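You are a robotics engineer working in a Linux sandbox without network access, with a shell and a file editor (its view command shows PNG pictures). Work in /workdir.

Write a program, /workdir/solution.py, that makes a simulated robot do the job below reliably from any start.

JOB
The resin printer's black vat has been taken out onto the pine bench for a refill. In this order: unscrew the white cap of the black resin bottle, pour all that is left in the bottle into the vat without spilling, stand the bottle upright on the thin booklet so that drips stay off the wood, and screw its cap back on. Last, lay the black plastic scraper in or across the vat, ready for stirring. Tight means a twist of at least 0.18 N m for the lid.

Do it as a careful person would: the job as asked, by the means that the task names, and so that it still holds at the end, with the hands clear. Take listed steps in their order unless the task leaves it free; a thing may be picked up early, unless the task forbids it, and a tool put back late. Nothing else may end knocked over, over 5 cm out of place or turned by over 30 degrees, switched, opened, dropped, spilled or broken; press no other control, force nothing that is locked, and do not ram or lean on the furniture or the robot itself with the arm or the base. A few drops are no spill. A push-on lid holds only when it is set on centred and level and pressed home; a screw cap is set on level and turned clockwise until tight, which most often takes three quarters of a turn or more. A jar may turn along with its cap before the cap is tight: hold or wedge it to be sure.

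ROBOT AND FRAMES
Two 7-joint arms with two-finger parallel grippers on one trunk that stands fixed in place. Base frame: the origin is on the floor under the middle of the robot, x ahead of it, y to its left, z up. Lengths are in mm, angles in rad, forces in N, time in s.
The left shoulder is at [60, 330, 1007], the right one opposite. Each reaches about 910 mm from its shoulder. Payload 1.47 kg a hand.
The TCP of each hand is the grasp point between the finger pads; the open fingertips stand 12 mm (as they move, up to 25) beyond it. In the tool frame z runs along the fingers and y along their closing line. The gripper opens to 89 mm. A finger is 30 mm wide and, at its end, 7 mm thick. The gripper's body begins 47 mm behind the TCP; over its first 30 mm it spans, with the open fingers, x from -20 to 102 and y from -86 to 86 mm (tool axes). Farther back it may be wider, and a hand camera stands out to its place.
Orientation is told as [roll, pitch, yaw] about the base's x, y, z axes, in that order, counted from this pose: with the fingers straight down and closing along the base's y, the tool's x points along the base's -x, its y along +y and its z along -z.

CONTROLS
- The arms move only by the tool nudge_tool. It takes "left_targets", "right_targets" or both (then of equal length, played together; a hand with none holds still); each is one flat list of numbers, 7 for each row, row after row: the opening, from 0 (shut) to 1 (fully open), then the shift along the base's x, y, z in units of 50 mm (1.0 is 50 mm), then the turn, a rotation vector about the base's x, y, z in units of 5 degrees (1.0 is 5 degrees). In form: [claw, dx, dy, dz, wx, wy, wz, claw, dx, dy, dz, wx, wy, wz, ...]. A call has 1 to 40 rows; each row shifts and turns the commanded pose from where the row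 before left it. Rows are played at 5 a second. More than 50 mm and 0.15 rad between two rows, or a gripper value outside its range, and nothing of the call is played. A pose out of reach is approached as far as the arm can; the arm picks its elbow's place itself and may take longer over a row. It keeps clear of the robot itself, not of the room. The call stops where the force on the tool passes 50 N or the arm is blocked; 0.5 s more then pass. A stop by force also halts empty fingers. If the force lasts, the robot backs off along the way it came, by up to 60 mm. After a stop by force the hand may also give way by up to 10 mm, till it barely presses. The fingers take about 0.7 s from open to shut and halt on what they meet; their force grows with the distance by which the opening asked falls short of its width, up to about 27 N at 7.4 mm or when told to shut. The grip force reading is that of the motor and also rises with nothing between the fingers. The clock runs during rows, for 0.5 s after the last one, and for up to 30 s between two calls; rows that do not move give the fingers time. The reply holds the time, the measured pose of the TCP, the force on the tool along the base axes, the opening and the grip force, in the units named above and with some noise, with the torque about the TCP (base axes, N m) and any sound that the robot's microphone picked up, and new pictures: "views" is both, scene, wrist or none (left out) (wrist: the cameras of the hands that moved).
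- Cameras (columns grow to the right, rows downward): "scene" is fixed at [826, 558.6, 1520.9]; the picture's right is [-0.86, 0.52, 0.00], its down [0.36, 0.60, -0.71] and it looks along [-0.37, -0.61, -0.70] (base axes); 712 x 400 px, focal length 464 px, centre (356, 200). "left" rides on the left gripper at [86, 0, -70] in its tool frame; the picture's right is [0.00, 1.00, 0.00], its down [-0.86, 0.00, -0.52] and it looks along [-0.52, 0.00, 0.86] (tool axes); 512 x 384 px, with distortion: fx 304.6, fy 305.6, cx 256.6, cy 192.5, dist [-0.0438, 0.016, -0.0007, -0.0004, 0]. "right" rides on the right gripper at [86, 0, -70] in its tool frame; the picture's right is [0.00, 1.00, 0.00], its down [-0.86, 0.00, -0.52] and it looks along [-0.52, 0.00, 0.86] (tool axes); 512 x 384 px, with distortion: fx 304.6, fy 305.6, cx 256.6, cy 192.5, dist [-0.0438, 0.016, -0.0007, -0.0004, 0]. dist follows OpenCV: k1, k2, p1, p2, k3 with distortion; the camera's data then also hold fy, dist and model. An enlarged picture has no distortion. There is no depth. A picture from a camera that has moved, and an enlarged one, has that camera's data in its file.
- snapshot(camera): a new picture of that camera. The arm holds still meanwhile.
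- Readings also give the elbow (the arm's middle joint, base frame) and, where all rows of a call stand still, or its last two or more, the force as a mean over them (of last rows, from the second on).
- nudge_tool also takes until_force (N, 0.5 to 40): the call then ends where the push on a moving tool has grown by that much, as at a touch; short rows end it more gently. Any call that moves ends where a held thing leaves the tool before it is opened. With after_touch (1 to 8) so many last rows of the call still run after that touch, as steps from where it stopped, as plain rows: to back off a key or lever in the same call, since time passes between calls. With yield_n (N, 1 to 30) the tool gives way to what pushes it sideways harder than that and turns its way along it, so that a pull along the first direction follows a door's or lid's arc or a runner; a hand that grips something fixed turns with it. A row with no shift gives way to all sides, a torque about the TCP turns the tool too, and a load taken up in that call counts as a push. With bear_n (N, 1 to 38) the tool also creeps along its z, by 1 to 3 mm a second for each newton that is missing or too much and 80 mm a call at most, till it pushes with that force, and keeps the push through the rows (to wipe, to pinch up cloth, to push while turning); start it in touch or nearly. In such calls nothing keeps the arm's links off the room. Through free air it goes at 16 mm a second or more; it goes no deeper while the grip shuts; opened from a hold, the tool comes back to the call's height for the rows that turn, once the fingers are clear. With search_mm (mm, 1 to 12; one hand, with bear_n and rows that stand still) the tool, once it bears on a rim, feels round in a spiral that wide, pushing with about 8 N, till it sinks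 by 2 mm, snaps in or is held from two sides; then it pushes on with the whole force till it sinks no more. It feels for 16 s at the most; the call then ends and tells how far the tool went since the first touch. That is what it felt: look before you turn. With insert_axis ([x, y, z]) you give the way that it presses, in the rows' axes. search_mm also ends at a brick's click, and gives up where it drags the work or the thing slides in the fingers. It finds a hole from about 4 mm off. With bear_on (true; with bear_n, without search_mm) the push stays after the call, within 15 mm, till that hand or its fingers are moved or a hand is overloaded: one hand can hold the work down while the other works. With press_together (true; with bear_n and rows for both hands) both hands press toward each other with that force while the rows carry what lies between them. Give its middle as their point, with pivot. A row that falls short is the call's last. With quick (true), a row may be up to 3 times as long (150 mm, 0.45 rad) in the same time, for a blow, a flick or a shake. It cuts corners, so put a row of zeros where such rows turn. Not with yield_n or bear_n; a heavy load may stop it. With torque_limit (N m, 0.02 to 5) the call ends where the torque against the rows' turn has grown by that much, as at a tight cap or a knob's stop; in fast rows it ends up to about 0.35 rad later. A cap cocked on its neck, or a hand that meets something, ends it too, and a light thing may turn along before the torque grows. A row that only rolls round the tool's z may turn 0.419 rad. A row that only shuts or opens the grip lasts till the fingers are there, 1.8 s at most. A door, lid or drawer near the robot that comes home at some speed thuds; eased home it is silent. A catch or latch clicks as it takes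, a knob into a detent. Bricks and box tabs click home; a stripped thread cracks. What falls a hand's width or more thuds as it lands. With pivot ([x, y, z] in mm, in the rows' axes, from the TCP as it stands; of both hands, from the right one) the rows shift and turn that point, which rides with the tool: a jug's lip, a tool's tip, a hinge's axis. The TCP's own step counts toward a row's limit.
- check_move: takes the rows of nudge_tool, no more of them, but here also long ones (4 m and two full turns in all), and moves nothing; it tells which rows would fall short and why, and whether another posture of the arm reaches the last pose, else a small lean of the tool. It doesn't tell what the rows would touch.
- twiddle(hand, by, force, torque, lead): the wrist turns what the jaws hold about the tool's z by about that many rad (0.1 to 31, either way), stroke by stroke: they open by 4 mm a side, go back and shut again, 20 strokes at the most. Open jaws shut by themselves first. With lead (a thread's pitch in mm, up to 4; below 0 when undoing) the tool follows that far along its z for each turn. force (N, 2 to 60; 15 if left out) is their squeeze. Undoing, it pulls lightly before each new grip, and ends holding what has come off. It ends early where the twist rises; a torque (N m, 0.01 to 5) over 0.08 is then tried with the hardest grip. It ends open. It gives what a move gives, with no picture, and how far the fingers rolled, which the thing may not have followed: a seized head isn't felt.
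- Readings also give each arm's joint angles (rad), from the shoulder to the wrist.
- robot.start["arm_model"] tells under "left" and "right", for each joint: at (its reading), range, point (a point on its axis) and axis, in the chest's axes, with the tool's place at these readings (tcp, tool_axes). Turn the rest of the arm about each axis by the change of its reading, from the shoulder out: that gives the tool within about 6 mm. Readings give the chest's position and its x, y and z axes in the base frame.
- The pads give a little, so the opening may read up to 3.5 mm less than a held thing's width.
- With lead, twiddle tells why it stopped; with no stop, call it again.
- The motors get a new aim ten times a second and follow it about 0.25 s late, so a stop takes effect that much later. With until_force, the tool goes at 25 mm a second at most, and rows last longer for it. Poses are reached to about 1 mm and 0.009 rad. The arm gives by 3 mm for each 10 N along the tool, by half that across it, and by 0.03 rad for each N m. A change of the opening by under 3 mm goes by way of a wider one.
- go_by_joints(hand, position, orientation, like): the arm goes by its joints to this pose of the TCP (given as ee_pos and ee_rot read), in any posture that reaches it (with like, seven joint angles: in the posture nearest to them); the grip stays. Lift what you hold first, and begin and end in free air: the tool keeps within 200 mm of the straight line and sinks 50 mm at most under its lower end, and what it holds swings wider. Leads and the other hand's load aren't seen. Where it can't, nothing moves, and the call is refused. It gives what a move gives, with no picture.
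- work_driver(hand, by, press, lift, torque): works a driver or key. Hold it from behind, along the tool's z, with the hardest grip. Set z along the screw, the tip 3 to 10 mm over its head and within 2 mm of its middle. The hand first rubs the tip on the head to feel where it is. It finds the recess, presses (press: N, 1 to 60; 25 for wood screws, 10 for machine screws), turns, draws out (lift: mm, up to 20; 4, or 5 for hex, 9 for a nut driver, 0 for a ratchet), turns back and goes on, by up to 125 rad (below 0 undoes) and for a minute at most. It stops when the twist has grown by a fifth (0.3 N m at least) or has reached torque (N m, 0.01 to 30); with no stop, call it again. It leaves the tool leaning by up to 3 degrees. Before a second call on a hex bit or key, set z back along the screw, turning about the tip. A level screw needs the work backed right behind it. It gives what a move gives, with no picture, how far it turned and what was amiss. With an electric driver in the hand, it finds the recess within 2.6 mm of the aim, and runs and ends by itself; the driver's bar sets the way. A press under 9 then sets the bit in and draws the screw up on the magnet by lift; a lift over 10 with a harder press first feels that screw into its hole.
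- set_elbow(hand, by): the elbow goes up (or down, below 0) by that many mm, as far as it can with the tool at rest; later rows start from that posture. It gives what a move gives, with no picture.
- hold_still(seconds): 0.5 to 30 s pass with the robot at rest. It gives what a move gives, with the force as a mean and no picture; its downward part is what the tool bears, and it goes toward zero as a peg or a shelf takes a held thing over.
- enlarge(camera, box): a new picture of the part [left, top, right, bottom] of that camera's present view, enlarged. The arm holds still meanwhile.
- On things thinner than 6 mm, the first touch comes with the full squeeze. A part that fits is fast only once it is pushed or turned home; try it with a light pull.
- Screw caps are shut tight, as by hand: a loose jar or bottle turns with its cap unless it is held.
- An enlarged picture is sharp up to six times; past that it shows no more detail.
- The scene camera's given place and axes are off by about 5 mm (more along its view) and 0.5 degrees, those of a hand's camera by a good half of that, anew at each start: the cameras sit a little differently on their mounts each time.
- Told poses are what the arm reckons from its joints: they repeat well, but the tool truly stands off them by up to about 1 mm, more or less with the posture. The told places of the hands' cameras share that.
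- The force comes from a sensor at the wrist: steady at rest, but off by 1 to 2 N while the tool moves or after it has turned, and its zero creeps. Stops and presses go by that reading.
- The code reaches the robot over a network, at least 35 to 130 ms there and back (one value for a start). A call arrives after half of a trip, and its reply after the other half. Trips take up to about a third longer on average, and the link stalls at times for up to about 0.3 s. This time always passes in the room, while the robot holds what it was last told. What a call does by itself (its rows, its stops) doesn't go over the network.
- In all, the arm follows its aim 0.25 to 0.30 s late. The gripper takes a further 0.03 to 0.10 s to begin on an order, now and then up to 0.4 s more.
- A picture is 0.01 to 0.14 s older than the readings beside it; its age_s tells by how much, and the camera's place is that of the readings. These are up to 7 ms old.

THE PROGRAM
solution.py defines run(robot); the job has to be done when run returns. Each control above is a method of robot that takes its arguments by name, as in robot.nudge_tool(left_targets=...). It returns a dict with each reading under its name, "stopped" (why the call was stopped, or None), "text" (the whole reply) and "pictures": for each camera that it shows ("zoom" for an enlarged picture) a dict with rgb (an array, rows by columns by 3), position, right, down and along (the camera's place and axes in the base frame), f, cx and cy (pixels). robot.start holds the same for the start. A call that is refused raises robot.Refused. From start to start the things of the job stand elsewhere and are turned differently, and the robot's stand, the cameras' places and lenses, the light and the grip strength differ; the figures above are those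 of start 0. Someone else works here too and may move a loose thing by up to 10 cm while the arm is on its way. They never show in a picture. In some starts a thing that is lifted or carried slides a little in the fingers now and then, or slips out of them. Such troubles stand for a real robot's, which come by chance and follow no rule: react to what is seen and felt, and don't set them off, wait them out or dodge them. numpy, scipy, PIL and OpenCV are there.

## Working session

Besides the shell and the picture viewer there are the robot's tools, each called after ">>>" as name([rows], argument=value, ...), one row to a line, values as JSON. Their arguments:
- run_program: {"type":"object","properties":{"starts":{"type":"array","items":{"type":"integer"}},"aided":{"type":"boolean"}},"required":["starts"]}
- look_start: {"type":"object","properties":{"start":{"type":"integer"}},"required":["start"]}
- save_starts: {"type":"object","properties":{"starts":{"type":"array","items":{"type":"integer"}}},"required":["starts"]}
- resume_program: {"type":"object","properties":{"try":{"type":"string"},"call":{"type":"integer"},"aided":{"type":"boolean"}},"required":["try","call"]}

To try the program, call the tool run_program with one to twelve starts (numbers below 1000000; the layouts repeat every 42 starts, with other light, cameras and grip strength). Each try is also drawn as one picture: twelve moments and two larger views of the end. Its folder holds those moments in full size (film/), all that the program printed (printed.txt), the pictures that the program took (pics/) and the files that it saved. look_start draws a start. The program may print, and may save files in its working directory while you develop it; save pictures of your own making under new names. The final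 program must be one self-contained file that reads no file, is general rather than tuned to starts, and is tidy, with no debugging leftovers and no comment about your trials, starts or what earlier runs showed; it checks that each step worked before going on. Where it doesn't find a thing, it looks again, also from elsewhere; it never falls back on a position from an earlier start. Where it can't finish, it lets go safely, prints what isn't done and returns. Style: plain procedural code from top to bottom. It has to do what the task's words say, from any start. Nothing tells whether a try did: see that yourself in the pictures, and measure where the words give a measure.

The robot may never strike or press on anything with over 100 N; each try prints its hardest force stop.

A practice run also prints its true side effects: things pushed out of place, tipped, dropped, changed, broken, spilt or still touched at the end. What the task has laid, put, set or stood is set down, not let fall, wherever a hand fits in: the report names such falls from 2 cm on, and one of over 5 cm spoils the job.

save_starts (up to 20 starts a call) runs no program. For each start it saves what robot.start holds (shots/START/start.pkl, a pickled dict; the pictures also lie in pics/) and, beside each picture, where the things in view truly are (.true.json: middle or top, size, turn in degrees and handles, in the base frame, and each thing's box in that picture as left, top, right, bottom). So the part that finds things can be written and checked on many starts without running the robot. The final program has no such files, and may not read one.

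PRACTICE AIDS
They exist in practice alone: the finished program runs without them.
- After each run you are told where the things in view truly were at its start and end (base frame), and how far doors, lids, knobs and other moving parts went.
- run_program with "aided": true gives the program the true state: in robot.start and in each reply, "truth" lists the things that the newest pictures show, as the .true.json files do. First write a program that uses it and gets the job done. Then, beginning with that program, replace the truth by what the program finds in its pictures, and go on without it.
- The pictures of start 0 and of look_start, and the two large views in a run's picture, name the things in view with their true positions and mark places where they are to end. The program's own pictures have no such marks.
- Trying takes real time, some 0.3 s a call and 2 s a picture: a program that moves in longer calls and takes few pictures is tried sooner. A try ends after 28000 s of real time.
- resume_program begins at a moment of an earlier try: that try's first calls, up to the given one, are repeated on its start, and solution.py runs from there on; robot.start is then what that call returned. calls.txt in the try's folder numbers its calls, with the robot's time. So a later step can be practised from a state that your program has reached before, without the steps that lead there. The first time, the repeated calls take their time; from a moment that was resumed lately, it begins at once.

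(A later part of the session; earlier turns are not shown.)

```bash
cd /workdir && cat src/a_base.py src/c_arm.py
```

```text
"""Refill a resin vat: uncap the bottle, pour, stand it on the booklet, recap it, lay the scraper in the vat.

Lengths are in mm and angles in degrees unless a name says otherwise. A pose is a 4 x 4 matrix.
A thing's frame has its origin under its middle and z up; the scraper's handle lies along its +x.
"""
import itertools

import cv2
import numpy as np
from scipy.spatial.transform import Rotation

BENCH = 780.0           # height of the bench top
VAT_FLOOR = 4.0         # floor of the vat, over the bench
CAP_SEAT = 145.0        # lower edge of the tight cap, over the bottle's foot
NECK_TOP = 157.5        # rim of the neck, over the bottle's foot
CAP_WIDTH = 35.5        # opening that is read with the cap in the fingers
BOTTLE_WIDTH = 69.5     # and with the bottle's body in them
BOTTLE_HOLD = 88.0      # where the body is gripped, over the bottle's foot
HANDS = ("right", "left")
SIDE = {"left": 1, "right": -1}

STATE = {}              # the robot and its newest readings
CLAW = {}               # commanded opening of each gripper
MOUNT = {}              # correction of each hand camera's told pose
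THINGS = {}             # pose of each thing as last seen or put
HELD = {}               # for a hand that holds something: its name and its pose in the tool frame


class Trouble(Exception):
    """A step did not work."""


# ---------------------------------------------------------------- geometry

def shift(x=0.0, y=0.0, z=0.0):
    pose = np.eye(4)
    pose[:3, 3] = x, y, z
    return pose


def turn(x=0.0, y=0.0, z=0.0):
    pose = np.eye(4)
    pose[:3, :3] = cv2.Rodrigues(np.radians([x, y, z]))[0]
    return pose


def inverse(pose):
    return np.linalg.inv(pose)


def placed(pose, points):
    return np.asarray(points) @ pose[:3, :3].T + pose[:3, 3]


def difference(start, end):
    """Shift and rotation vector, in base axes, that lead from one pose to another."""
    return end[:3, 3] - start[:3, 3], Rotation.from_matrix(end[:3, :3] @ start[:3, :3].T).as_rotvec(degrees=True)


def stepped(pose, move, rotation):
    result = turn(*rotation) @ pose
    result[:3, 3] = pose[:3, 3] + move
    return result


def length(vector):
    return np.linalg.norm(vector, axis=-1)


def apart(first, second):
    """Level distance between two poses."""
    return length(first[:2, 3] - second[:2, 3])


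def yaw_of(pose):
    return np.degrees(np.arctan2(pose[1, 0], pose[0, 0]))


def wrapped(angle):
    return (angle + 180) % 360 - 180


def rings(*profile):
    """Points of a round body, given as (radius, height) pairs."""
    angles = np.radians(np.arange(0, 360, 10))
    return np.array([(r * np.cos(a), r * np.sin(a), z) for r, z in profile for a in angles])


def block(*spans, step=1000):
    """Points of a box, given by its spans along x, y and z."""
    return np.array(list(itertools.product(*[np.linspace(a, b, int(abs(b - a) / step) + 2) for a, b in spans])))


def mirrored(points):
    return np.vstack([points, np.multiply(points, [1, -1, 1])])


# ---------------------------------------------------------------- the arms and the room they need

# Boxes (spans along x, y, z and a rounding radius) that stand for each thing. The bench's frame is at its near right
# corner; its boxes are the machines at the back with their dial and door handle, the cards, the clear box and the
# next table.
BULK = {
    "bench": [((388, 800), (170, 950), (0, 620), 0), ((375, 400), (400, 444), (40, 90), 0),
              ((365, 400), (172, 196), (230, 370), 0), ((97, 275), (585, 705), (0, 29), 0),
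              ((120, 370), (755, 940), (0, 200), 0), ((-50, 800), (-900, -170), (-700, 100), 0)],
    "vat": [((-100, -92), (-67, 67), (0, 30), 0), ((92, 100), (-67, 67), (0, 30), 0),
            ((-100, 100), (-67, -60), (0, 30), 0), ((-100, 100), (60, 67), (0, 30), 0),
            ((-100, 100), (-67, 67), (-20, -10), 0)],
    "booklet": [((-50, 50), (-65, 65), (0, 4), 0)],
    "scraper": [((-80, -40), (-45, 45), (0, 4), 0), ((-40, 7), (-30, 30), (0, 6), 0), ((7, 80), (-12, 12), (0, 12), 0)],
    "bottle": [((0, 0), (0, 0), (0, 125), 36), ((0, 0), (0, 0), (0, 164), 19)],
    "cap": [((0, 0), (0, 0), (0, 16), 18)],
}
SURFACE = {"bottle": rings((36, 0), (36, 30), (36, 110), (18, 160))[::3], "cap": CAP[::3],
           "scraper": mirrored([(x, w, 0) for x, w in zip(range(-80, 81, 20), (45, 38, 30, 23, 15, 12, 12, 12, 12))])}
GRIPPER_BODY = np.vstack([block((-26, 26), (-52, 52), (-90, -47), step=30), block((-58, -35), (-22, 22), (-120, -84)),
                          block((-38, 38), (-52, 52), (-150, -110), step=45), block((72, 107), (-15, 15), (-102, -68))])
GRIPPER_BALLS = np.array([(0, 0, -80, 48), (0, 55, -65, 32), (0, -55, -65, 32), (0, 42, -5, 24), (0, -42, -5, 24),
                          (88, 0, -85, 28), (50, 0, -100, 30), (-42, 0, -100, 28), (0, 0, -125, 50),
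                          (0, 0, -165, 42), (0, 0, -205, 42), (0, 0, -245, 42)], float)
FOREARM_BALLS = [(345, 0, 52), (290, 0, 50), (235, 0, 50), (180, 0, 50), (120, 25, 48), (60, 45, 45), (0, 45, 50),
                 (0, 0, 52)]
CAMERA = shift(86, 0, -70) @ turn(y=-31.13) @ turn(z=90)
JOINT_STIFFNESS = np.array([700, 700, 700, 900, 700, 900, 500]) * 1000.0    # N mm per rad
STRETCH = 642.0         # farthest that the wrist is asked to go from the shoulder


def tool(hand):
    pose = shift(*STATE[hand + "_ee_pos"])
    pose[:3, :3] = Rotation.from_euler("xyz", STATE[hand + "_ee_rot"]).as_matrix()
    return pose @ turn(y=180)


def joints(hand):
    return np.array(STATE[hand + "_joint angles"], float)


def width(hand):
    return STATE[hand + "_gripper_width"]


def shoulder(hand):
    return np.add(STATE["arm_model"][hand]["point"][0], STATE["chest position"])


def pointing(heading, tilt):
    """Tool orientation: leaning from straight down toward a heading, with the camera on the far or upper side."""
    return turn(z=heading) @ turn(y=-tilt) @ turn(x=180)


def heading_of(pose):
    return np.degrees(np.arctan2(pose[0, 1], -pose[1, 1]))


def bearing(hand, pose):
    x, y, _ = pose[:3, 3] - shoulder(hand)
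    return np.degrees(np.arctan2(y, x))


def stretch(hand, pose):
    """Distance from shoulder to wrist that a tool pose needs."""
    x, y, z = placed(inverse(pose), shoulder(hand))
    return np.hypot(z + 247, np.hypot(x, y) - 76)


def fingertip(gap):
    """How far the fingertips stand beyond the TCP at an opening."""
    return np.interp(gap, [0, 36, 60, 75, 89], [25, 23.5, 20, 16.5, 12])


def finger_parts(gap):
    side = [block((-15, 15), (0, 8), (-42, 0), step=25), block((-10, 10), (5, 16), (-55, -18)),
            block((-10, 10), (15, 48), (-90, -62))]
    return [(part + [0, gap / 2, fingertip(gap)]) * [1, sign, 1] for part in side for sign in (1, -1)]


def chain(hand, angles):
    """Tool pose, joint points and joint axes at these joint angles."""
    model = STATE["arm_model"][hand]
    rotation, offset, points, axes = np.eye(3), np.array(STATE["chest position"], float), [], []
    for point, axis, change in zip(np.array(model["point"]), np.array(model["axis"]), angles - model["at"]):
        points.append(rotation @ point + offset)
        axes.append(rotation @ axis)
        rotation = rotation @ cv2.Rodrigues(axis * change)[0]
        offset = points[-1] - rotation @ point
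    pose = shift(*(rotation @ model["tcp"] + offset))
    pose[:3, :3] = rotation @ np.transpose(model["tool_axes"])
    return pose, np.array(points), np.array(axes)


def jacobian(pose, points, axes):
    return np.vstack([np.cross(axes, pose[:3, 3] - points).T, axes.T])


def solve(hand, goal, angles, rounds=25):
    """Joint angles for a tool pose, found from a first guess, and whether they reach it."""
    low, high = np.transpose(STATE["arm_model"][hand]["range"])
    scale = np.repeat([1 / 300, 1], 3)
    for _ in range(rounds):
        links = chain(hand, angles)
        move, rotation = difference(links[0], goal)
        error = np.r_[move, np.radians(rotation)] * scale
        if length(error) < 0.003:
            return angles, True
        slopes = jacobian(*links) * scale[:, None]
        step = slopes.T @ np.linalg.solve(slopes @ slopes.T + 0.002 * np.eye(6), error)
        angles = np.clip(angles + step * min(1, 0.4 / abs(step).max()), low + 0.1, high - 0.1)
    return angles, False


def arm_balls(hand, angles):
    """Balls (x, y, z, radius) that enclose forearm, wrist and gripper, in that order."""
    pose, points, axes = chain(hand, angles)
    forearm = axes[4] * np.sign(axes[4] @ (points[4] - points[3]))
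    arm = [(*(points[5] - back * forearm - aside * axes[5]), radius) for back, aside, radius in FOREARM_BALLS]
    return np.vstack([arm, np.column_stack([placed(pose, GRIPPER_BALLS[:, :3]), GRIPPER_BALLS[:, 3]])[::-1]])


def distance_to(things, points, level=False):
    """Distance from each point to the nearest of these things; if level, as seen from above."""
    nearest = np.full(len(points), 999.0)
    for name, pose in things.items():
        local = placed(inverse(pose), points)
        for *spans, radius in BULK[name]:
            low, high = np.transpose(spans)
            out = np.maximum(np.maximum(low - local, local - high), 0)
            nearest = np.minimum(nearest, np.hypot(np.maximum(length(out[:, :2]) - radius, 0), out[:, 2] * (not level)))
    return nearest


def without(things, *names):
    return {name: pose for name, pose in things.items() if name not in names}


def other(hand):
    return "left" if hand == "right" else "right"


def gripper_room(pose, gap, things):
    return distance_to(things, placed(pose, np.vstack([GRIPPER_BODY, *finger_parts(gap)]))).min()


def arm_room(hand, angles, things):
    """Free space round forearm and wrist, less a margin for the elbow's own choice."""
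    balls = arm_balls(hand, angles)[:11]
    return (np.minimum(distance_to(things, balls[:, :3]), balls[:, 2] - BENCH) - balls[:, 3]).min() - 10


def room_between_arms(hand, angles):
    mine, theirs = arm_balls(hand, angles), arm_balls(other(hand), joints(other(hand)))
    return (length(mine[:, None, :3] - theirs[:, :3]) - mine[:, None, 3] - theirs[:, 3]).min()


def posture(hand, pose, gap, things, margin=5):
    """Joint angles with which a hand reaches a pose from above without touching these things, or None."""
    toward = bearing(hand, pose)
    aside = wrapped(heading_of(pose) - toward)
    if abs(aside) > 125 or stretch(hand, pose) > STRETCH + 5 - margin or gripper_room(pose, gap, things) < margin:
        return None
    guess = np.array([-SIDE[hand] * np.radians(toward), 0.6, 0, 1.5, 0, 0.9, SIDE[hand] * np.radians(aside)])
    angles, reached = solve(hand, pose, guess)
    return angles if reached and arm_room(hand, angles, things) > margin else None


def on_bench(pose, margin):
    x, y, _ = pose[:3, 3] - THINGS["bench"][:3, 3]
    return min(x, y) >= margin


# ---------------------------------------------------------------- moving

def call(control, **arguments):
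    reply = getattr(STATE["robot"], control)(**arguments)
    STATE.update(reply)
    return reply


def holding(hand, name):
    return hand in HELD and HELD[hand]["name"] == name


def follow_held():
    """Move the record of held things along with the hands, and notice when one has slipped."""
    for hand, held in list(HELD.items()):
        THINGS[held["name"]] = tool(hand) @ held["pose"]
        if abs(width(hand) - held["width"]) > 6:
            del HELD[hand]
            raise Trouble(f"the {held['name']} slipped in the {hand} hand")


def play(hand, poses, start=None, **options):
    """Take the tool through poses, one row each. A tool under load needs its commanded pose as the start."""
    rows = []
    for before, after in zip([tool(hand) if start is None else start, *poses], poses):
        move, rotation = difference(before, after)
        rows.append([CLAW[hand], *(move / 50), *(rotation / 5)])
    stopped = None
    while rows and not stopped:
        stopped = call("nudge_tool", **{hand + "_targets": np.ravel(rows[:40]).tolist()}, **options)["stopped"]
        rows = rows[40:]
        follow_held()
    return stopped


def line(start, end, stride=25, swing=6):
    """Poses from one to another, at most stride mm and swing degrees apart."""
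    move, rotation = difference(start, end)
    count = int(max(length(move) / stride, length(rotation) / swing)) + 1
    return [stepped(start, move * k / count, rotation * k / count) for k in range(1, count + 1)]


def route(corners, stride=25, swing=6):
    return [pose for start, end in zip(corners, corners[1:]) for pose in line(start, end, stride, swing)]


def convey(hand, poses, touch=3.5):
    """Take the tool through poses. With a load it stops at a light touch, and goes on only if that has not slid."""
    if hand not in HELD:
        return play(hand, poses)
    stopped = play(hand, poses, until_force=touch)
    if stopped and look_at_load(hand) < 7:
        done = np.argmin([length(np.concatenate(difference(tool(hand), pose))) for pose in poses])
        stopped = play(hand, poses[done:], until_force=7)
    return stopped


def glide(hand, *corners, stride=25):
    """Move through free air along straight lines, and make sure of the arrival."""
    stopped = convey(hand, route([tool(hand), *corners], stride) + [corners[-1]] * 2)
    move, rotation = difference(tool(hand), corners[-1])
    if stopped or length(move) > 8 or length(rotation) > 4:
        raise Trouble(f"the {hand} hand did not arrive ({stopped or 'out of reach'})")


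def feel(hand, goal, force=3.0, stride=2):
    """Move slowly toward a pose and end at a touch. Tells whether there was one."""
    return bool(play(hand, line(tool(hand), goal, stride), until_force=force))


def claw(hand, gap):
    CLAW[hand] = min(gap / 89, 1.0)
    play(hand, [tool(hand)] * 3)


def raised(hand, pose, height, back=0):
    """A pose lifted to a height and drawn toward the shoulder, by at least as much as its reach needs."""
    inward = turn(z=bearing(hand, pose))[:3, 0] * -1
    pose = shift(*(inward * back + [0, 0, height - pose[2, 3]])) @ pose
    for _ in range(40):
        if stretch(hand, pose) > STRETCH + 1:
            pose = shift(*(inward * 3)) @ pose
    return pose


def room_along(hand, poses):
    """Free space round arm, gripper and load at each pose of a way."""
    things = without(THINGS, HELD[hand]["name"]) if hand in HELD else THINGS
    angles, rooms = joints(hand), []
    for pose in poses:
        angles = solve(hand, pose, angles, 4)[0]
        room = [gripper_room(pose, 89 * CLAW[hand], things), arm_room(hand, angles, things) + 5,
                room_between_arms(hand, angles)]
        if hand in HELD:
            room.append(distance_to(things, placed(pose @ HELD[hand]["pose"], SURFACE[HELD[hand]["name"]])).min())
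        rooms.append(min(room))
    return np.array(rooms)


def way_to(hand, goal):
    """The corners of the lowest way to a pose that is clear of everything. Close to its ends it may have less room."""
    start, ways = tool(hand), []
    level = max(start[2, 3], goal[2, 3])
    for lift, back in [(None, 0), *itertools.product((0, 15, 35, 70, 120, 180), (0, 70))]:
        over = [] if lift is None else [raised(hand, pose, level + lift, back) for pose in (start, goal)]
        if any(stretch(hand, pose) > STRETCH + 4 for pose in over):
            continue
        poses = np.array([start] + route([start, *over, goal], 20, 10))
        rooms = room_along(hand, poses)
        wanted = np.minimum(*[rooms[end] - 1 + 0.2 * length(poses[:, :3, 3] - poses[end, :3, 3]) for end in (0, -1)])
        spare = (rooms - np.minimum(wanted, 14)).min()
        if rooms[1:].min() > 0 or rooms[0] <= 0:
            ways.append((spare - 0.02 * (lift or 0), [*over, goal]))
            if spare >= 0:
                break
    if not ways:
        raise Trouble(f"no clear way for the {hand} hand")
    return max(ways, key=lambda way: way[0])[1]


def travel(hand, goal):
    glide(hand, *way_to(hand, goal), stride=30)


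def change_posture(hand, pose, wrist_up):
    """High over the bench, go by the joints into the posture for side grips (wrist up) or for grips from above."""
    like = [-SIDE[hand] * np.radians(bearing(hand, pose)), 0, 0, 1.8, *((2.6, 0.9, -2.7) if wrist_up else (0, 0.7, 0))]
    orientation = Rotation.from_matrix((pose @ turn(y=180))[:3, :3]).as_euler("xyz")
    call("go_by_joints", hand=hand, position=pose[:3, 3].tolist(), orientation=orientation.tolist(),
         like=[float(angle) for angle in like])


def is_sideways(pose):
    return pose[2, 2] > -0.35


def vantage(hand, number=0):
    """Poses from which a hand's camera overlooks the bench. A hand rests at the first."""
    x, y, z, heading, tilt = ((560, 230, 1160, 15, 49), (620, 110, 1160, 58, 55),
                              (580, 40, 1160, 15, 45), (700, 250, 1120, 25, 38))[number]
    return shift(x, y * SIDE[hand], z) @ pointing(-heading * SIDE[hand], tilt)


def side_ready():
    return shift(560, -220, 1130) @ pointing(28, 80)


def go_home(hand):
    """Bring an empty hand to its resting pose, in its usual posture."""
    if is_sideways(tool(hand)):
        travel(hand, side_ready())
    elif length(difference(tool(hand), vantage(hand))[0]) > 10:
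        travel(hand, vantage(hand))
    else:
        return
    change_posture(hand, vantage(hand), False)
```

```bash
cd /workdir && sed -n 1,400p src/e_job.py
```

```text
# ---------------------------------------------------------------- taking and putting

def hover(hand, goal, distance):
    """The pose from which a grip is entered and to which it is left: behind a side grip, above any other."""
    back, up = (1.5, 0.3) if is_sideways(goal) else (0.3 * length(goal[:2, 2]), 1.0)
    pose = shift(*placed(turn(z=heading_of(goal)), [-back * distance, 0, up * distance])) @ goal
    return raised(hand, pose, pose[2, 3])


def close_in(hand, name, goal):
    """Bring the open fingers round a thing in short steps, as long as it stays put. Tells whether they are there."""
    glide(hand, hover(hand, goal, 48))
    for distance in (36, 24, 12, 0):
        if not still_there(name, [look(hand)], 6) or feel(hand, hover(hand, goal, distance), 4, stride=5):
            break
    return length(difference(tool(hand), goal)[0]) < 4 and still_there(name, [look(hand)], 7)


def take(name, choose_grip):
    """Grip a standing thing. choose_grip gives the hand, its pose, the opening to go in with and the width held."""
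    for _ in range(6):
        hand, goal, gap, expected = choose_grip()
        if other(hand) not in HELD:
            go_home(other(hand))
        claw(hand, max(gap, 70))
        above = hover(hand, goal, 70)
        travel(hand, above)
        before = THINGS[name]
        if not locate(name, [look(hand)]):
            find(name)
            continue
        if has_moved(name, before, 12):
            continue
        goal = shift(*THINGS[name][:3, 3]) @ turn(z=turned_by(name, before)) @ shift(*-before[:3, 3]) @ goal
        CLAW[hand] = gap / 89
        if close_in(hand, name, goal):
            claw(hand, 0)
            if abs(width(hand) - expected) < 5:
                hold(hand, name, THINGS[name], gap)
                look_at_load(hand)
                return
            claw(hand, gap)
        glide(hand, above)
    raise Trouble(f"the {name} could not be gripped")


def hold(hand, name, pose, gap):
    HELD[hand] = {"name": name, "pose": inverse(tool(hand)) @ pose, "width": width(hand), "gap": gap}
    THINGS[name] = pose


def release(hand):
    claw(hand, HELD.pop(hand)["gap"])


def draw_back(hand):
    glide(hand, hover(hand, tool(hand), 20), hover(hand, tool(hand), 65), stride=15)


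def tool_for(hand, pose):
    """The tool pose that brings a hand's load to this pose."""
    return pose @ inverse(HELD[hand]["pose"])


def upright_at(hand, place, heading):
    """The tool pose with this heading that stands a hand's load upright on a place."""
    return tool_for(hand, shift(*place[:3, 3]) @ turn(z=heading - heading_of(tool_for(hand, np.eye(4)))))


def set_down(hand, goal):
    """Lower the load until it bears and, if that is at about the expected height, let go and draw back.
    A scraper that droops in the fingers is first pressed level."""
    name = HELD[hand]["name"]
    glide(hand, shift(z=max(tool(hand)[2, 3] - goal[2, 3], 6)) @ goal)
    touched = feel(hand, shift(z=-10) @ goal)
    if name == "scraper" and tool(hand)[2, 3] > goal[2, 3] + 7:
        touched = feel(hand, shift(z=-20) @ goal, 8)
    if not touched or tool(hand)[2, 3] > goal[2, 3] + 12:
        raise Trouble(f"the {name} did not come to rest where it should")
    release(hand)
    THINGS[name] = shift(*THINGS[name][:2, 3], ground(THINGS[name])) @ turn(z=yaw_of(THINGS[name]))
    draw_back(hand)


def clearance(name):
    return THINGS[name][2, 3] - ground(THINGS[name])


def carry(hand, goal_of, height):
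    """Carry a load to a height over its goal, with a look at it after each leg of the way. goal_of gives the tool's
    goal for the load as it sits at the time. A load that has slid down to the bench is let go, to be gripped anew."""
    name, start = HELD[hand]["name"], tool(hand)
    if clearance(name) < 10:
        play(hand, line(start, raised(hand, start, start[2, 3] + 18 - clearance(name)), 8))
        look_at_load(hand)
    for _ in range(5):
        if clearance(name) < 6:
            feel(hand, shift(z=-15) @ tool(hand))
            release(hand)
            break
        for corner in way_to(hand, shift(z=height) @ goal_of()):
            glide(hand, corner, stride=15)
            if look_at_load(hand) > 5:
                break
        else:
            return
    raise Trouble(f"the {name} slid in the {hand} hand")


def free_spots(near, things, room, step=12):
    """Places on the bench with this much room round them, nearest first."""
    points = placed(THINGS["bench"], block((50, 340), (50, 640), (0, 0), step=step)[::2])
    points = points[distance_to(things, points, level=True) > room]
    return [shift(*point) for point in points[np.argsort(length(points[:, :2] - near[:2, 3]))]]


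def put_away(hand):
    """Set a load down on the nearest free place of the bench."""
    name, gap = HELD[hand]["name"], HELD[hand]["gap"]
    others = without(THINGS, name)
    for spot in free_spots(THINGS[name], others, 45):
        goal = upright_at(hand, spot, heading_of(tool(hand)))
        rim = placed(goal @ HELD[hand]["pose"], SURFACE[name])
        if (stretch(hand, goal) < STRETCH - 8 and gripper_room(goal, gap, others) > 8
                and distance_to(others, rim, level=True).min() > 15):
            carry(hand, lambda: goal, 16)
            return set_down(hand, upright_at(hand, spot, heading_of(goal)))
    raise Trouble(f"no free place for the {name}")


# ---------------------------------------------------------------- opening the bottle

def distance_from(hand, place):
    return length(place[:2, 3] - shoulder(hand)[:2])


def side_heading(place):
    return bearing("right", place) + 14


def side_grip(place):
    return shift(*place[:3, 3]) @ shift(z=BOTTLE_HOLD) @ pointing(side_heading(place), 80)


def cap_grip(place, heading, tilt):
    """Tool pose on a cap whose lower edge is at this place; a leaning tool puts the pads' low corners on its axis."""
    from_corners = shift(15 * min(tilt / 40, 1), 0, -fingertip(36))
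    return shift(*place[:3, 3]) @ shift(z=2) @ pointing(heading, tilt) @ from_corners


def cap_on(bottle):
    return bottle @ shift(z=CAP_SEAT)


def pinch_cap(hand):
    claw(hand, 0)
    if abs(width(hand) - CAP_WIDTH) > 3.5:
        raise Trouble(f"the cap is not between the {hand} fingers")


def workable(place, margin):
    """Whether the right hand can hold the bottle here while the left turns its cap from above."""
    things = without(THINGS, "bottle")
    turns = [cap_grip(shift(z=30) @ cap_on(place), side_heading(place) + angle, 0) for angle in (-40, 40)]
    return (place[1, 3] > THINGS["vat"][1, 3] - 30 and distance_from("right", place) < 865 - margin
            and gripper_room(side_grip(place), 89, things) > 8
            and all(stretch("left", pose) < STRETCH - margin and gripper_room(pose, 54, things) > 8 for pose in turns))


def work_place():
    for room in (70, 55, 45):
        for spot in free_spots(THINGS["bottle"], without(THINGS, "bottle"), room):
            if workable(spot, 12):
                return spot
    raise Trouble("no free place to open the bottle")


def left_grip_on_cap():
    """A grip of the left hand on the cap, whether that lies on the bench or sits on the bottle."""
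    name, cap = ("cap", THINGS["cap"]) if "cap" in THINGS else ("bottle", cap_on(THINGS["bottle"]))
    for tilt, aside in itertools.product((0, 20, 30, 40, 50, 58), sorted(range(-90, 91, 10), key=abs)):
        goal = cap_grip(cap, bearing("left", cap) + aside, tilt)
        if stretch("left", goal) < STRETCH - 8 and posture("left", goal, 56, without(THINGS, name)) is not None:
            return "left", goal, 56, CAP_WIDTH
    raise Trouble(f"the {name} is out of reach")


def right_grip_on_body():
    if distance_from("right", THINGS["bottle"]) > 875:
        raise Trouble("the bottle is too far for the right hand")
    if not is_sideways(tool("right")):
        go_home("left")
        go_home("right")
        change_posture("right", side_ready(), True)
    return "right", side_grip(THINGS["bottle"]), 89, BOTTLE_WIDTH


def hold_bottle():
    """Take the bottle from the side with the right hand; the left first fetches one that stands too far for that."""
    if holding("right", "bottle") and width("right") < BOTTLE_WIDTH - 6:
        put_away("right")
    if not HELD and distance_from("right", THINGS["bottle"]) > 865 and "cap" not in THINGS:
        take("bottle", left_grip_on_cap)
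    if holding("left", "bottle"):
        place, heading = work_place(), heading_of(tool("left"))
        carry("left", lambda: upright_at("left", place, heading), 16)
        set_down("left", upright_at("left", place, heading))
    if not holding("right", "bottle"):
        take("bottle", right_grip_on_body)


def steady_bottle():
    """Hold the bottle, standing on the bench, where both hands can work on it."""
    hold_bottle()
    if THINGS["bottle"][2, 3] > BENCH + 6 or not workable(THINGS["bottle"], 0):
        place = work_place()
        carry("right", lambda: upright_at("right", place, side_heading(place)), 16)
        goal = upright_at("right", place, side_heading(place))
        glide("right", shift(z=12) @ goal)
        if not feel("right", shift(z=-10) @ goal):
            raise Trouble("the bottle did not come to stand on the bench")
    look_at_load("right")


def unscrew_cap():
    if "cap" in THINGS:
        return
    steady_bottle()
    if not is_capped("right"):
        THINGS["cap"] = THINGS["bottle"]
        return
    cap, first = cap_on(THINGS["bottle"]), heading_of(tool("right")) - 40
    claw("left", 54)
    travel("left", hover("left", cap_grip(cap, first, 0), 45))
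    glide("left", shift(z=24) @ cap_grip(cap, first, 0))
    if feel("left", cap_grip(cap, first, 0), 5, stride=4):
        raise Trouble("the left fingers met something on their way round the cap")
    for stroke in range(12):
        grips = [cap_grip(shift(z=min(0.75 * (stroke + part), 3)) @ cap, first + 80 * part, 0)
                 for part in np.linspace(0, 1, 15)]
        glide("left", grips[0])
        pinch_cap("left")
        if play("left", grips[1:]):
            raise Trouble("the left hand could not turn the cap")
        if stroke >= 3 and not feel("left", shift(z=12) @ tool("left"), 4, stride=1):
            break
        claw("left", 48)
    else:
        raise Trouble("the cap does not come off")
    play("left", line(tool("left"), shift(z=14) @ tool("left"), 4))
    pinch_cap("left")
    hold("left", "cap", tool("left") @ inverse(cap_grip(np.eye(4), 0, 0)), 54)


def parking():
    """A left tool pose that stands the cap on the bench where the right hand can fetch it."""
    near, things = THINGS["cap"], without(THINGS, "cap")
    later = dict(things, bottle=THINGS["booklet"])
    for spot in free_spots(near, things, 55) + free_spots(near, things, 35):
        if (distance_from("left", spot) > 705 or distance_from("right", spot) > 845
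                or right_grip_on_cap(spot, 40, later) is None):
            continue
        for heading in (50, 20, 80, -10, -40):
            goal = upright_at("left", spot, heading)
            angles = posture("left", goal, 54, things)
            if angles is not None and room_between_arms("left", angles) > 15:
                return goal
    raise Trouble("no free place for the cap")


def put_cap_down():
    goal = parking()
    carry("left", lambda: goal, 16)
    set_down("left", goal)


def park_cap():
    """Take the cap aside and the bottle out of its way, over the vat, and put the cap on the bare bench."""
    if "left" not in HELD and holding("right", "bottle") and is_capped("right"):
        THINGS.pop("cap", None)
        unscrew_cap()
    if holding("left", "cap"):
        if apart(THINGS["cap"], THINGS["bottle"]) < 50:
            glide("left", shift(-20, 100) @ tool("left"), stride=15)
        hold_bottle()
        carry("right", lambda: pouring_pose(0), 0)
        put_cap_down()
    go_home("left")
    find("cap")
    if ground(THINGS["cap"]) > BENCH:
        let_go()
        take("cap", left_grip_on_cap)
        put_cap_down()
        go_home("left")


# ---------------------------------------------------------------- pouring

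def pouring_pose(roll):
    """Tool pose, rolled about the fingers, with the bottle's lip over the vat and everything clear of the rim."""
    vat, held = THINGS["vat"], HELD["right"]["pose"]
    pose = upright_at("right", vat, side_heading(vat) + 4) @ turn(z=roll)
    lip = placed(pose, placed(held, [0, 0, NECK_TOP]) + [0, 14, 0])
    spout = (pose @ held)[:2, 2] * 8
    hull = np.vstack([placed(held, SURFACE["bottle"]), GRIPPER_BODY, *finger_parts(70)])
    return shift(*(vat[:2, 3] - lip[:2] - spout), BENCH + 45 - placed(pose, hull)[:, 2].min()) @ pose


def roll_of(pose):
    return np.degrees(np.arctan2(-pose[2, 1], pose[2, 0]))


def roll_bottle(roll, step, touch=3.5):
    count = int(abs(roll - roll_of(tool("right"))) / step) + 1
    poses = [pouring_pose(angle) for angle in np.linspace(roll_of(tool("right")), roll, count + 1)]
    if convey("right", line(tool("right"), poses[1], 5, max(step, 2)) + poses[2:], touch):
        raise Trouble("the right hand met something over the vat")


def load(hand, seconds):
    call("hold_still", seconds=seconds)
    follow_held()
    return -STATE[hand + "_mean force"][2]


def bottle_over_vat():
    watch("vat", "left")
    for _ in range(4):
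        carry("right", lambda: pouring_pose(0), 0)
        roll_bottle(45, 4)
        level = pouring_pose(0)
        if watch("vat", "left"):
            return
        glide("right", shift(z=15) @ level)
    raise Trouble("the vat does not stay put")


def pour():
    """Tip the bottle slowly and let it drain; tip it once more if it has not become plainly lighter."""
    hold_bottle()
    for _ in range(2):
        bottle_over_vat()
        loads = [load("right", 1)]
        for roll in (75, 95, 110, 130, 152):
            look_at_load("right")
            roll_bottle(roll, 1.0)
            loads.append(load("right", 1.5))
        loads.append(load("right", 15))
        for roll in (45, 0):
            look_at_load("right")
            roll_bottle(roll, 4, touch=7)
        if np.mean(loads[:3]) - np.mean(loads[-3:]) > 0.25:
            return
    if is_capped("right"):
        raise Trouble("the bottle's mouth is not open")


def on_booklet(margin):
    """Whether the bottle's middle is this far inside the booklet's edges."""
    x, y, _ = abs(placed(inverse(THINGS["booklet"]), THINGS["bottle"][:3, 3]))
    return x < 50 - margin and y < 65 - margin


def over_booklet():
    """Tool pose that stands the bottle just beyond the booklet's middle, as screwing will draw it toward the arm."""
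    return upright_at("right", shift(4, 0, 4) @ THINGS["booklet"], side_heading(THINGS["booklet"]))


def stand_on_booklet():
    if not holding("right", "bottle"):
        hold_bottle()
    travel("left", vantage("left", 1))
    watch("booklet", "left")
    for _ in range(4):
        carry("right", over_booklet, 16)
        if watch("booklet", "left"):
            break
    set_down("right", over_booklet())
    if not locate("bottle", [look("right")]):
        find("bottle")
    locate("booklet", [look(hand) for hand in HANDS])
    if not on_booklet(33):
        raise Trouble("the bottle is not wholly on the booklet")


# ---------------------------------------------------------------- closing the bottle

def right_grip_on_cap(cap, tilt, things):
    for aside in (0, 20, -20, 40, -40, 65, -65):
        goal = cap_grip(cap, bearing("right", cap) + aside, tilt)
        if posture("right", goal, 56, things) is not None:
            return goal
    return None


def grip_for_capping():
    for tilt in (40, 48, 56):
        goal = right_grip_on_cap(THINGS["cap"], tilt, without(THINGS, "cap"))
        seat = right_grip_on_cap(cap_on(THINGS["bottle"]), tilt, without(THINGS, "cap", "bottle"))
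        if goal is not None and seat is not None:
```

```bash
cd /workdir && sed -n 400,790p src/e_job.py
```

```text
        if goal is not None and seat is not None:
            return "right", goal, 56, CAP_WIDTH
    raise Trouble("the cap is out of the right hand's reach")


def fetch_cap():
    """Take the cap with the right hand; the left first brings one that lies too far for that."""
    if not HELD:
        rest()
        find("bottle", "cap")
        if not works(grip_for_capping):
            take("cap", left_grip_on_cap)
    if holding("left", "cap"):
        put_cap_down()
    if not holding("right", "cap"):
        take("cap", grip_for_capping)


def pressed(poses, forces):
    """Commanded poses that make the springy right arm press straight down while the tool stays at these poses."""
    angles, commands = joints("right"), []
    for pose, force in zip(poses, forces):
        angles = solve("right", pose, angles)[0]
        slopes = jacobian(*chain("right", angles))
        give = slopes @ (slopes[2] * -force / JOINT_STIFFNESS)
        commands.append(stepped(pose, give[:3], np.degrees(give[3:])))
    return commands


def command_right(start, end):
    """Change the commanded pose of the right tool while it presses on something."""
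    if play("right", line(start, end, 6) + [end] * 3, start=start):
        raise Trouble("the right hand could not press on the cap")


def wrench():
    return np.array([STATE["right_mean force"], STATE["right_torque"]])


def bearing_point(unloaded, height):
    """Where the right hand's push passes a height of the bottle, as a level offset from its axis, and that push."""
    push, torque = wrench() - unloaded
    moment = 1000 * torque + np.cross(tool("right")[:3, 3] - placed(THINGS["bottle"], [0, 0, height]), push)
    return np.array([-moment[1], moment[0]]) / max(push[2], 1), push[2]


def over_neck():
    return upright_at("right", cap_on(THINGS["bottle"]), bearing("right", THINGS["bottle"]))


def before_neck():
    return shift(*placed(turn(z=bearing("right", THINGS["bottle"])), [-50, 0, 0])) @ over_neck()


def seat_cap():
    """Set the cap over the neck. Where it lands on the rim, shift it toward the side that bears."""
    fetch_cap()
    carry("right", before_neck, 40)
    before = THINGS["bottle"]
    if not locate("bottle", [look("right")]):
        find("bottle")
    if has_moved("bottle", before, 15):
        raise Trouble("the bottle has been moved")
    aim, step = over_neck(), np.zeros(2)
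    glide("right", shift(z=30) @ aim, stride=12)
    for _ in range(10):
        glide("right", shift(z=19) @ aim, stride=6)
        unloaded = wrench()
        if not feel("right", shift(z=-8) @ aim, 2.5):
            break
        command = pressed([tool("right")], [14])[0]
        command_right(tool("right"), command)
        side, _ = bearing_point(unloaded, NECK_TOP)
        command_right(command, tool("right"))
        if tool("right")[2, 3] - aim[2, 3] < 6:
            release("right")
            del THINGS["cap"]
            return
        step = 1.2 * side / length(side) + 0.4 * step
        aim = shift(*step) @ aim
    glide("right", shift(z=30) @ aim, stride=8)
    raise Trouble("the cap did not go over the neck")


def screwing_plan():
    """Tool tilt, middle heading and half stroke with which the right hand can turn the cap where the bottle stands."""
    cap, things = cap_on(THINGS["bottle"]), without(THINGS, "bottle")
    for tilt, half in ((40, 28), (40, 20), (46, 20), (52, 20), (58, 16), (28, 28)):
        for aside in (0, -20, 20, -45, 45):
            middle = bearing("right", cap) + aside
            if all(posture("right", cap_grip(cap, middle + angle, tilt), 54, things) is not None
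                   for angle in (-half, 0, half)):
                return tilt, middle, half
    raise Trouble("the bottle's neck is out of reach")


def press_down(grip, force):
    """Press the gripped bottle onto its foot so that the push runs through the foot's middle. Gives the sideways
    shift of the commanded pose, and the force to be commanded, that this takes."""
    unloaded, command, aside, asked = wrench(), grip, np.eye(4), force
    for tries_left in range(4, -1, -1):
        start, command = command, aside @ pressed([grip], [asked])[0]
        command_right(start, command)
        off_middle, push = bearing_point(unloaded, 0)
        if push < force / 4:
            raise Trouble("the fingers slide down the cap")
        if not tries_left or (length(off_middle) < 12 and abs(push - force) < 3):
            return aside, asked
        aside = shift(*np.clip(-0.07 * off_middle, -2, 2)) @ aside
        asked = min(asked + force - push, 1.8 * force)


def screw_stroke(tilt, middle, half, press, twist):
    """Turn the cap clockwise once, pressing the bottle onto the booklet to hold it. Tells whether the twist was met."""
    if not still_there("bottle", [look("right")], 14):
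        raise Trouble("the capped bottle is not between the fingers")
    cap = shift(z=1) @ cap_on(THINGS["bottle"])
    grips = [cap_grip(cap, middle + angle, tilt) for angle in range(half, -half - 1, -4)]
    glide("right", cap_grip(cap, heading_of(tool("right")), tilt), grips[0], stride=12)
    pinch_cap("right")
    first = min(press, 22)
    aside, asked = press_down(grips[0], first)
    around = [aside @ pose for pose in pressed(grips, asked + np.minimum(6 * np.arange(len(grips)), press - first))]
    stopped = play("right", around[1:], start=around[0], torque_limit=twist)
    if not stopped:
        command_right(around[-1], tool("right"))
    on_cap = tool("right")[2, 3] > grips[0][2, 3] - 6
    claw("right", 54)
    return bool(stopped) and "torque" in stopped and on_cap


def tighten_cap():
    """Run the cap down in long, light strokes; where it stiffens, it has to resist two short, hard ones."""
    if length(difference(tool("right"), cap_on(THINGS["bottle"]))[0]) > 50:
        go_home("right")
        find("bottle")
        tilt, middle, _ = screwing_plan()
        travel("right", shift(z=30) @ cap_grip(cap_on(THINGS["bottle"]), middle, tilt))
    tilt, middle, half = screwing_plan()
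    firm = 0
    for _ in range(int(450 / half)):
        met = screw_stroke(tilt, middle, 14, 30, 0.25) if firm else screw_stroke(tilt, middle, half, 18, 0.14)
        firm = firm + 1 if met else 0
        if firm == 3:
            screw_stroke(tilt, middle, 8, 32, 0.33)
            return draw_back("right")
    raise Trouble("the cap did not become tight")


# ---------------------------------------------------------------- the scraper

def scraper_grips(endwise=False):
    """Grips across the handle, handiest first, and if wanted those on its two ends: tool pose in the scraper's frame,
    opening to go in with, width held."""
    grips = []
    for tilt in (0, 15, 30, 40, 50, 58):
        corner = shift(15 * (tilt > 0))
        for heading, along, lean in itertools.product((0, 180), (22, 42, 62), (0, 6, -6)):
            pose = (shift(along, 0, 2 + 0.45 * abs(lean)) @ turn(z=heading) @ turn(x=lean) @ pointing(0, tilt)
                    @ corner @ shift(z=-fingertip(24)))
            grips.append((tilt + 4 * abs(lean) + abs(along - 35) / 3, pose, 42, 23))
        for heading in (90, -90) * endwise:
            pose = shift(43.5, 0, 6.5) @ pointing(heading, tilt) @ corner @ shift(z=-fingertip(72))
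            grips.append((tilt + 100, pose, 84, 74))
    return [grip[1:] for grip in sorted(grips, key=lambda grip: grip[0])]


def places_in_vat():
    return [THINGS["vat"] @ shift(z=VAT_FLOOR) @ turn(z=angle) for angle in (0, 180, 12, -12, 168, 192)]


def place_for(hand, grip, gap, heading, places, things, margin=5):
    """The first of the places where a hand can lay the scraper with a grip, coming from this heading, or None."""
    for place in places:
        toward = bearing(hand, place)
        if (abs(wrapped(heading_of(place @ grip) - toward) - wrapped(heading - toward)) < 175 - margin
                and posture(hand, place @ grip, gap, without(things, "scraper"), margin) is not None):
            return place
    return None


def scraper_move(scraper, places, things, grips):
    """The first grip that brings the scraper to one of these places, as hand, tool pose, opening and width, or None."""
    for (grip, gap, expected), hand in itertools.product(grips, HANDS):
        goal = scraper @ grip
        if (posture(hand, goal, gap, without(things, "scraper")) is not None
                and place_for(hand, grip, gap, heading_of(goal), places, things) is not None):
            return hand, goal, gap, expected
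    return None


def is_handy(scraper, grips):
    """Whether one grip brings the scraper from this pose into the vat, once the bottle stands on the booklet."""
    things = THINGS if on_booklet(0) else dict(THINGS, bottle=THINGS["booklet"])
    return scraper_move(scraper, places_in_vat(), things, grips) is not None


def handy_places():
    scraper, others, places = THINGS["scraper"], without(THINGS, "scraper"), []
    steep = [grip for grip in scraper_grips() if abs(grip[0][2, 1]) < 0.01 and grip[0][2, 2] < -0.8][::3]
    for spot, yaw in itertools.product(free_spots(scraper, others, 35, step=25), range(0, 360, 20)):
        place = spot @ turn(z=yaw)
        if len(places) < 150 and is_free(place, 15) and is_handy(place, steep):
            places.append(place)
    return sorted(places, key=lambda place: apart(place, scraper) + abs(wrapped(yaw_of(place) - yaw_of(scraper))))


def grip_on_scraper(places, endwise):
    grip = scraper_move(THINGS["scraper"], places, THINGS, scraper_grips(endwise))
    if grip is None:
        raise Trouble("the scraper is out of reach")
    return grip


def carry_scraper(places, height, endwise=False):
    """Bring the scraper to a height over one of these places. Gives the hand, and its pose for laying it down."""
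    if not HELD:
        take("scraper", lambda: grip_on_scraper(places, endwise))
    (hand, held), = HELD.items()
    place = place_for(hand, inverse(held["pose"]), held["gap"], heading_of(tool(hand)), places, THINGS, margin=1)
    if place is None:
        put_away(hand)
        raise Trouble("the scraper cannot be laid down as it is held")
    carry(hand, lambda: tool_for(hand, place), height)
    return hand, tool_for(hand, place)


def is_free(scraper, room):
    """Whether the scraper can lie at this pose, well on the bench and with some room round it."""
    rim = placed(scraper, SURFACE["scraper"])
    return on_bench(scraper, 80) and distance_to(without(THINGS, "scraper"), rim, level=True).min() > room


def dragging_plan(places):
    """A hand, its pose with the shut fingertips on the scraper, and the shift that draws it to where a grip can
    bring it to one of these places."""
    scraper, others, grips = THINGS["scraper"], without(THINGS, "scraper"), scraper_grips()
    touches = [(hand, shift(*point) @ pointing(heading, tilt) @ shift(15, 0, -fingertip(0)))
               for point in placed(scraper, [(16, 0, 12), (40, 0, 12), (66, 0, 12), (-40, 0, 3)])
               for tilt in (20, 35, 48, 60) for heading in range(-90, 91, 10) for hand in HANDS]
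    touches = [(hand, pose) for hand, pose in touches if posture(hand, pose, 0, others) is not None]
    for far, direction in itertools.product((40, 70, 100, 130), range(0, 360, 20)):
        way = [shift(*placed(turn(z=direction), [part * far, 0, 0])) for part in (0.5, 1)]
        if all(is_free(move @ scraper, 8) for move in way) and scraper_move(way[1] @ scraper, places, others, grips):
            for hand, pose in touches:
                if all(posture(hand, move @ pose, 0, others) is not None for move in way):
                    return hand, pose, way[1]
    raise Trouble("the scraper is out of reach")


def drag_scraper(places):
    """Draw a scraper that no grip reaches along the bench with the fingertips. Gives the hand that did it."""
    hand, touch, move = dragging_plan(places)
    go_home(other(hand))
    claw(hand, 0)
    travel(hand, hover(hand, touch, 30))
    if still_there("scraper", [look(hand)], 8):
        glide(hand, shift(z=8) @ touch)
        if feel(hand, shift(z=-6) @ touch):
            start, down = tool(hand), shift(z=-5)
            play(hand, route([start, down @ start, down @ move @ start, move @ start], 3), until_force=20)
    draw_back(hand)
    claw(hand, 70)
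    return hand


def make_scraper_handy():
    """Move the scraper nearer if it could not be brought into the vat from where it lies."""
    for _ in range(3):
        if HELD or not is_handy(THINGS["scraper"], scraper_grips()):
            places = handy_places()
            if HELD or scraper_move(THINGS["scraper"], places, THINGS, scraper_grips(endwise=True)):
                hand, goal = carry_scraper(places, 18, endwise=True)
                set_down(hand, goal)
            else:
                hand = drag_scraper(places)
            if not locate("scraper", [look(hand)]):
                find("scraper")


def prepare_scraper():
    """Bring the scraper within reach before the bottle stands in its way. Failing that, it is tried again later."""
    attempt(make_scraper_handy)
    let_go()


def scraper_into_vat():
    if not HELD:
        rest()
        find("bottle", "vat", "scraper")
        make_scraper_handy()
    for _ in range(4):
        hand, goal = carry_scraper(places_in_vat(), 42)
        if watch("vat", *HANDS):
            return set_down(hand, goal)
    raise Trouble("the vat does not stay put")


# ---------------------------------------------------------------- the job

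def rest():
    for hand in sorted(HANDS, key=lambda hand: -tool(hand)[2, 3]):
        go_home(hand)


def check_bottle():
    """With the hands clear, see that the capped bottle stands on the booklet, and put it back there if not."""
    if not HELD:
        rest()
        find("bottle", "vat")
    if HELD or (locate("booklet", [look(hand) for hand in HANDS]) and not on_booklet(22)):
        stand_on_booklet()
        rest()


def catch_bottle():
    """The fingers have closed on the shoulder of a slipping bottle. Unless it stands, take it by the neck."""
    hold("right", "bottle", THINGS["bottle"] @ shift(z=-44), 89)
    look_at_load("right")
    del HELD["right"]
    bottle = THINGS["bottle"]
    if bottle[2, 2] < 0.99 or clearance("bottle") > 8:
        play("right", line(tool("right"), shift(*25 * bottle[:3, 2]) @ tool("right"), 3))
        hold("right", "bottle", bottle @ shift(z=12), 89)


def recover():
    """After a mishap: secure what is held, and ease, open and draw back the hands that hold nothing."""
    if "right" not in HELD and is_sideways(tool("right")) and CLAW["right"] == 0 and width("right") > 20:
        catch_bottle()
    for hand in HANDS[::-1]:
        for _ in range(8):
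            if STATE[hand + "_wrist_force"][2] > 5:
                play(hand, [shift(z=5) @ tool(hand)])
        if hand in HELD:
            look_at_load(hand)
        elif tool(hand)[2, 3] < BENCH + 270:
            claw(hand, 89 if is_sideways(tool(hand)) else min(89, max(54, width(hand) + 12)))
            draw_back(hand)
    if holding("right", "bottle") and roll_of(tool("right")) > 20:
        roll_bottle(0, 4, touch=7)


def let_go():
    for hand in list(HELD)[::-1]:
        put_away(hand)


def works(step):
    try:
        step()
        return True
    except (Trouble, STATE["robot"].Refused) as trouble:
        print(f"{step.__name__.replace('_', ' ')}: {trouble}")
        return False


def attempt(step):
    """Try a step several times, the later times with a fresh grip."""
    for number in range(5):
        if works(step):
            return True
        works(recover)
        if number >= 2:
            works(let_go)
    return False


def run(robot):
    STATE.update(robot.start, robot=robot)
    CLAW.update(left=1.0, right=1.0)
    job = [("find the things", survey, prepare_scraper),
           ("unscrew the cap", unscrew_cap, park_cap),
           ("pour the resin", pour),
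           ("stand the bottle on the booklet", stand_on_booklet),
           ("screw the cap back on", seat_cap, tighten_cap, check_bottle),
           ("lay the scraper in the vat", scraper_into_vat),
           ("check the result", check_bottle)]
    while job and all(attempt(step) for step in job[0][1:]):
        job.pop(0)
    if job:
        if not HELD:
            works(rest)
        print("Not done:", "; ".join(words for words, *_ in job))
```

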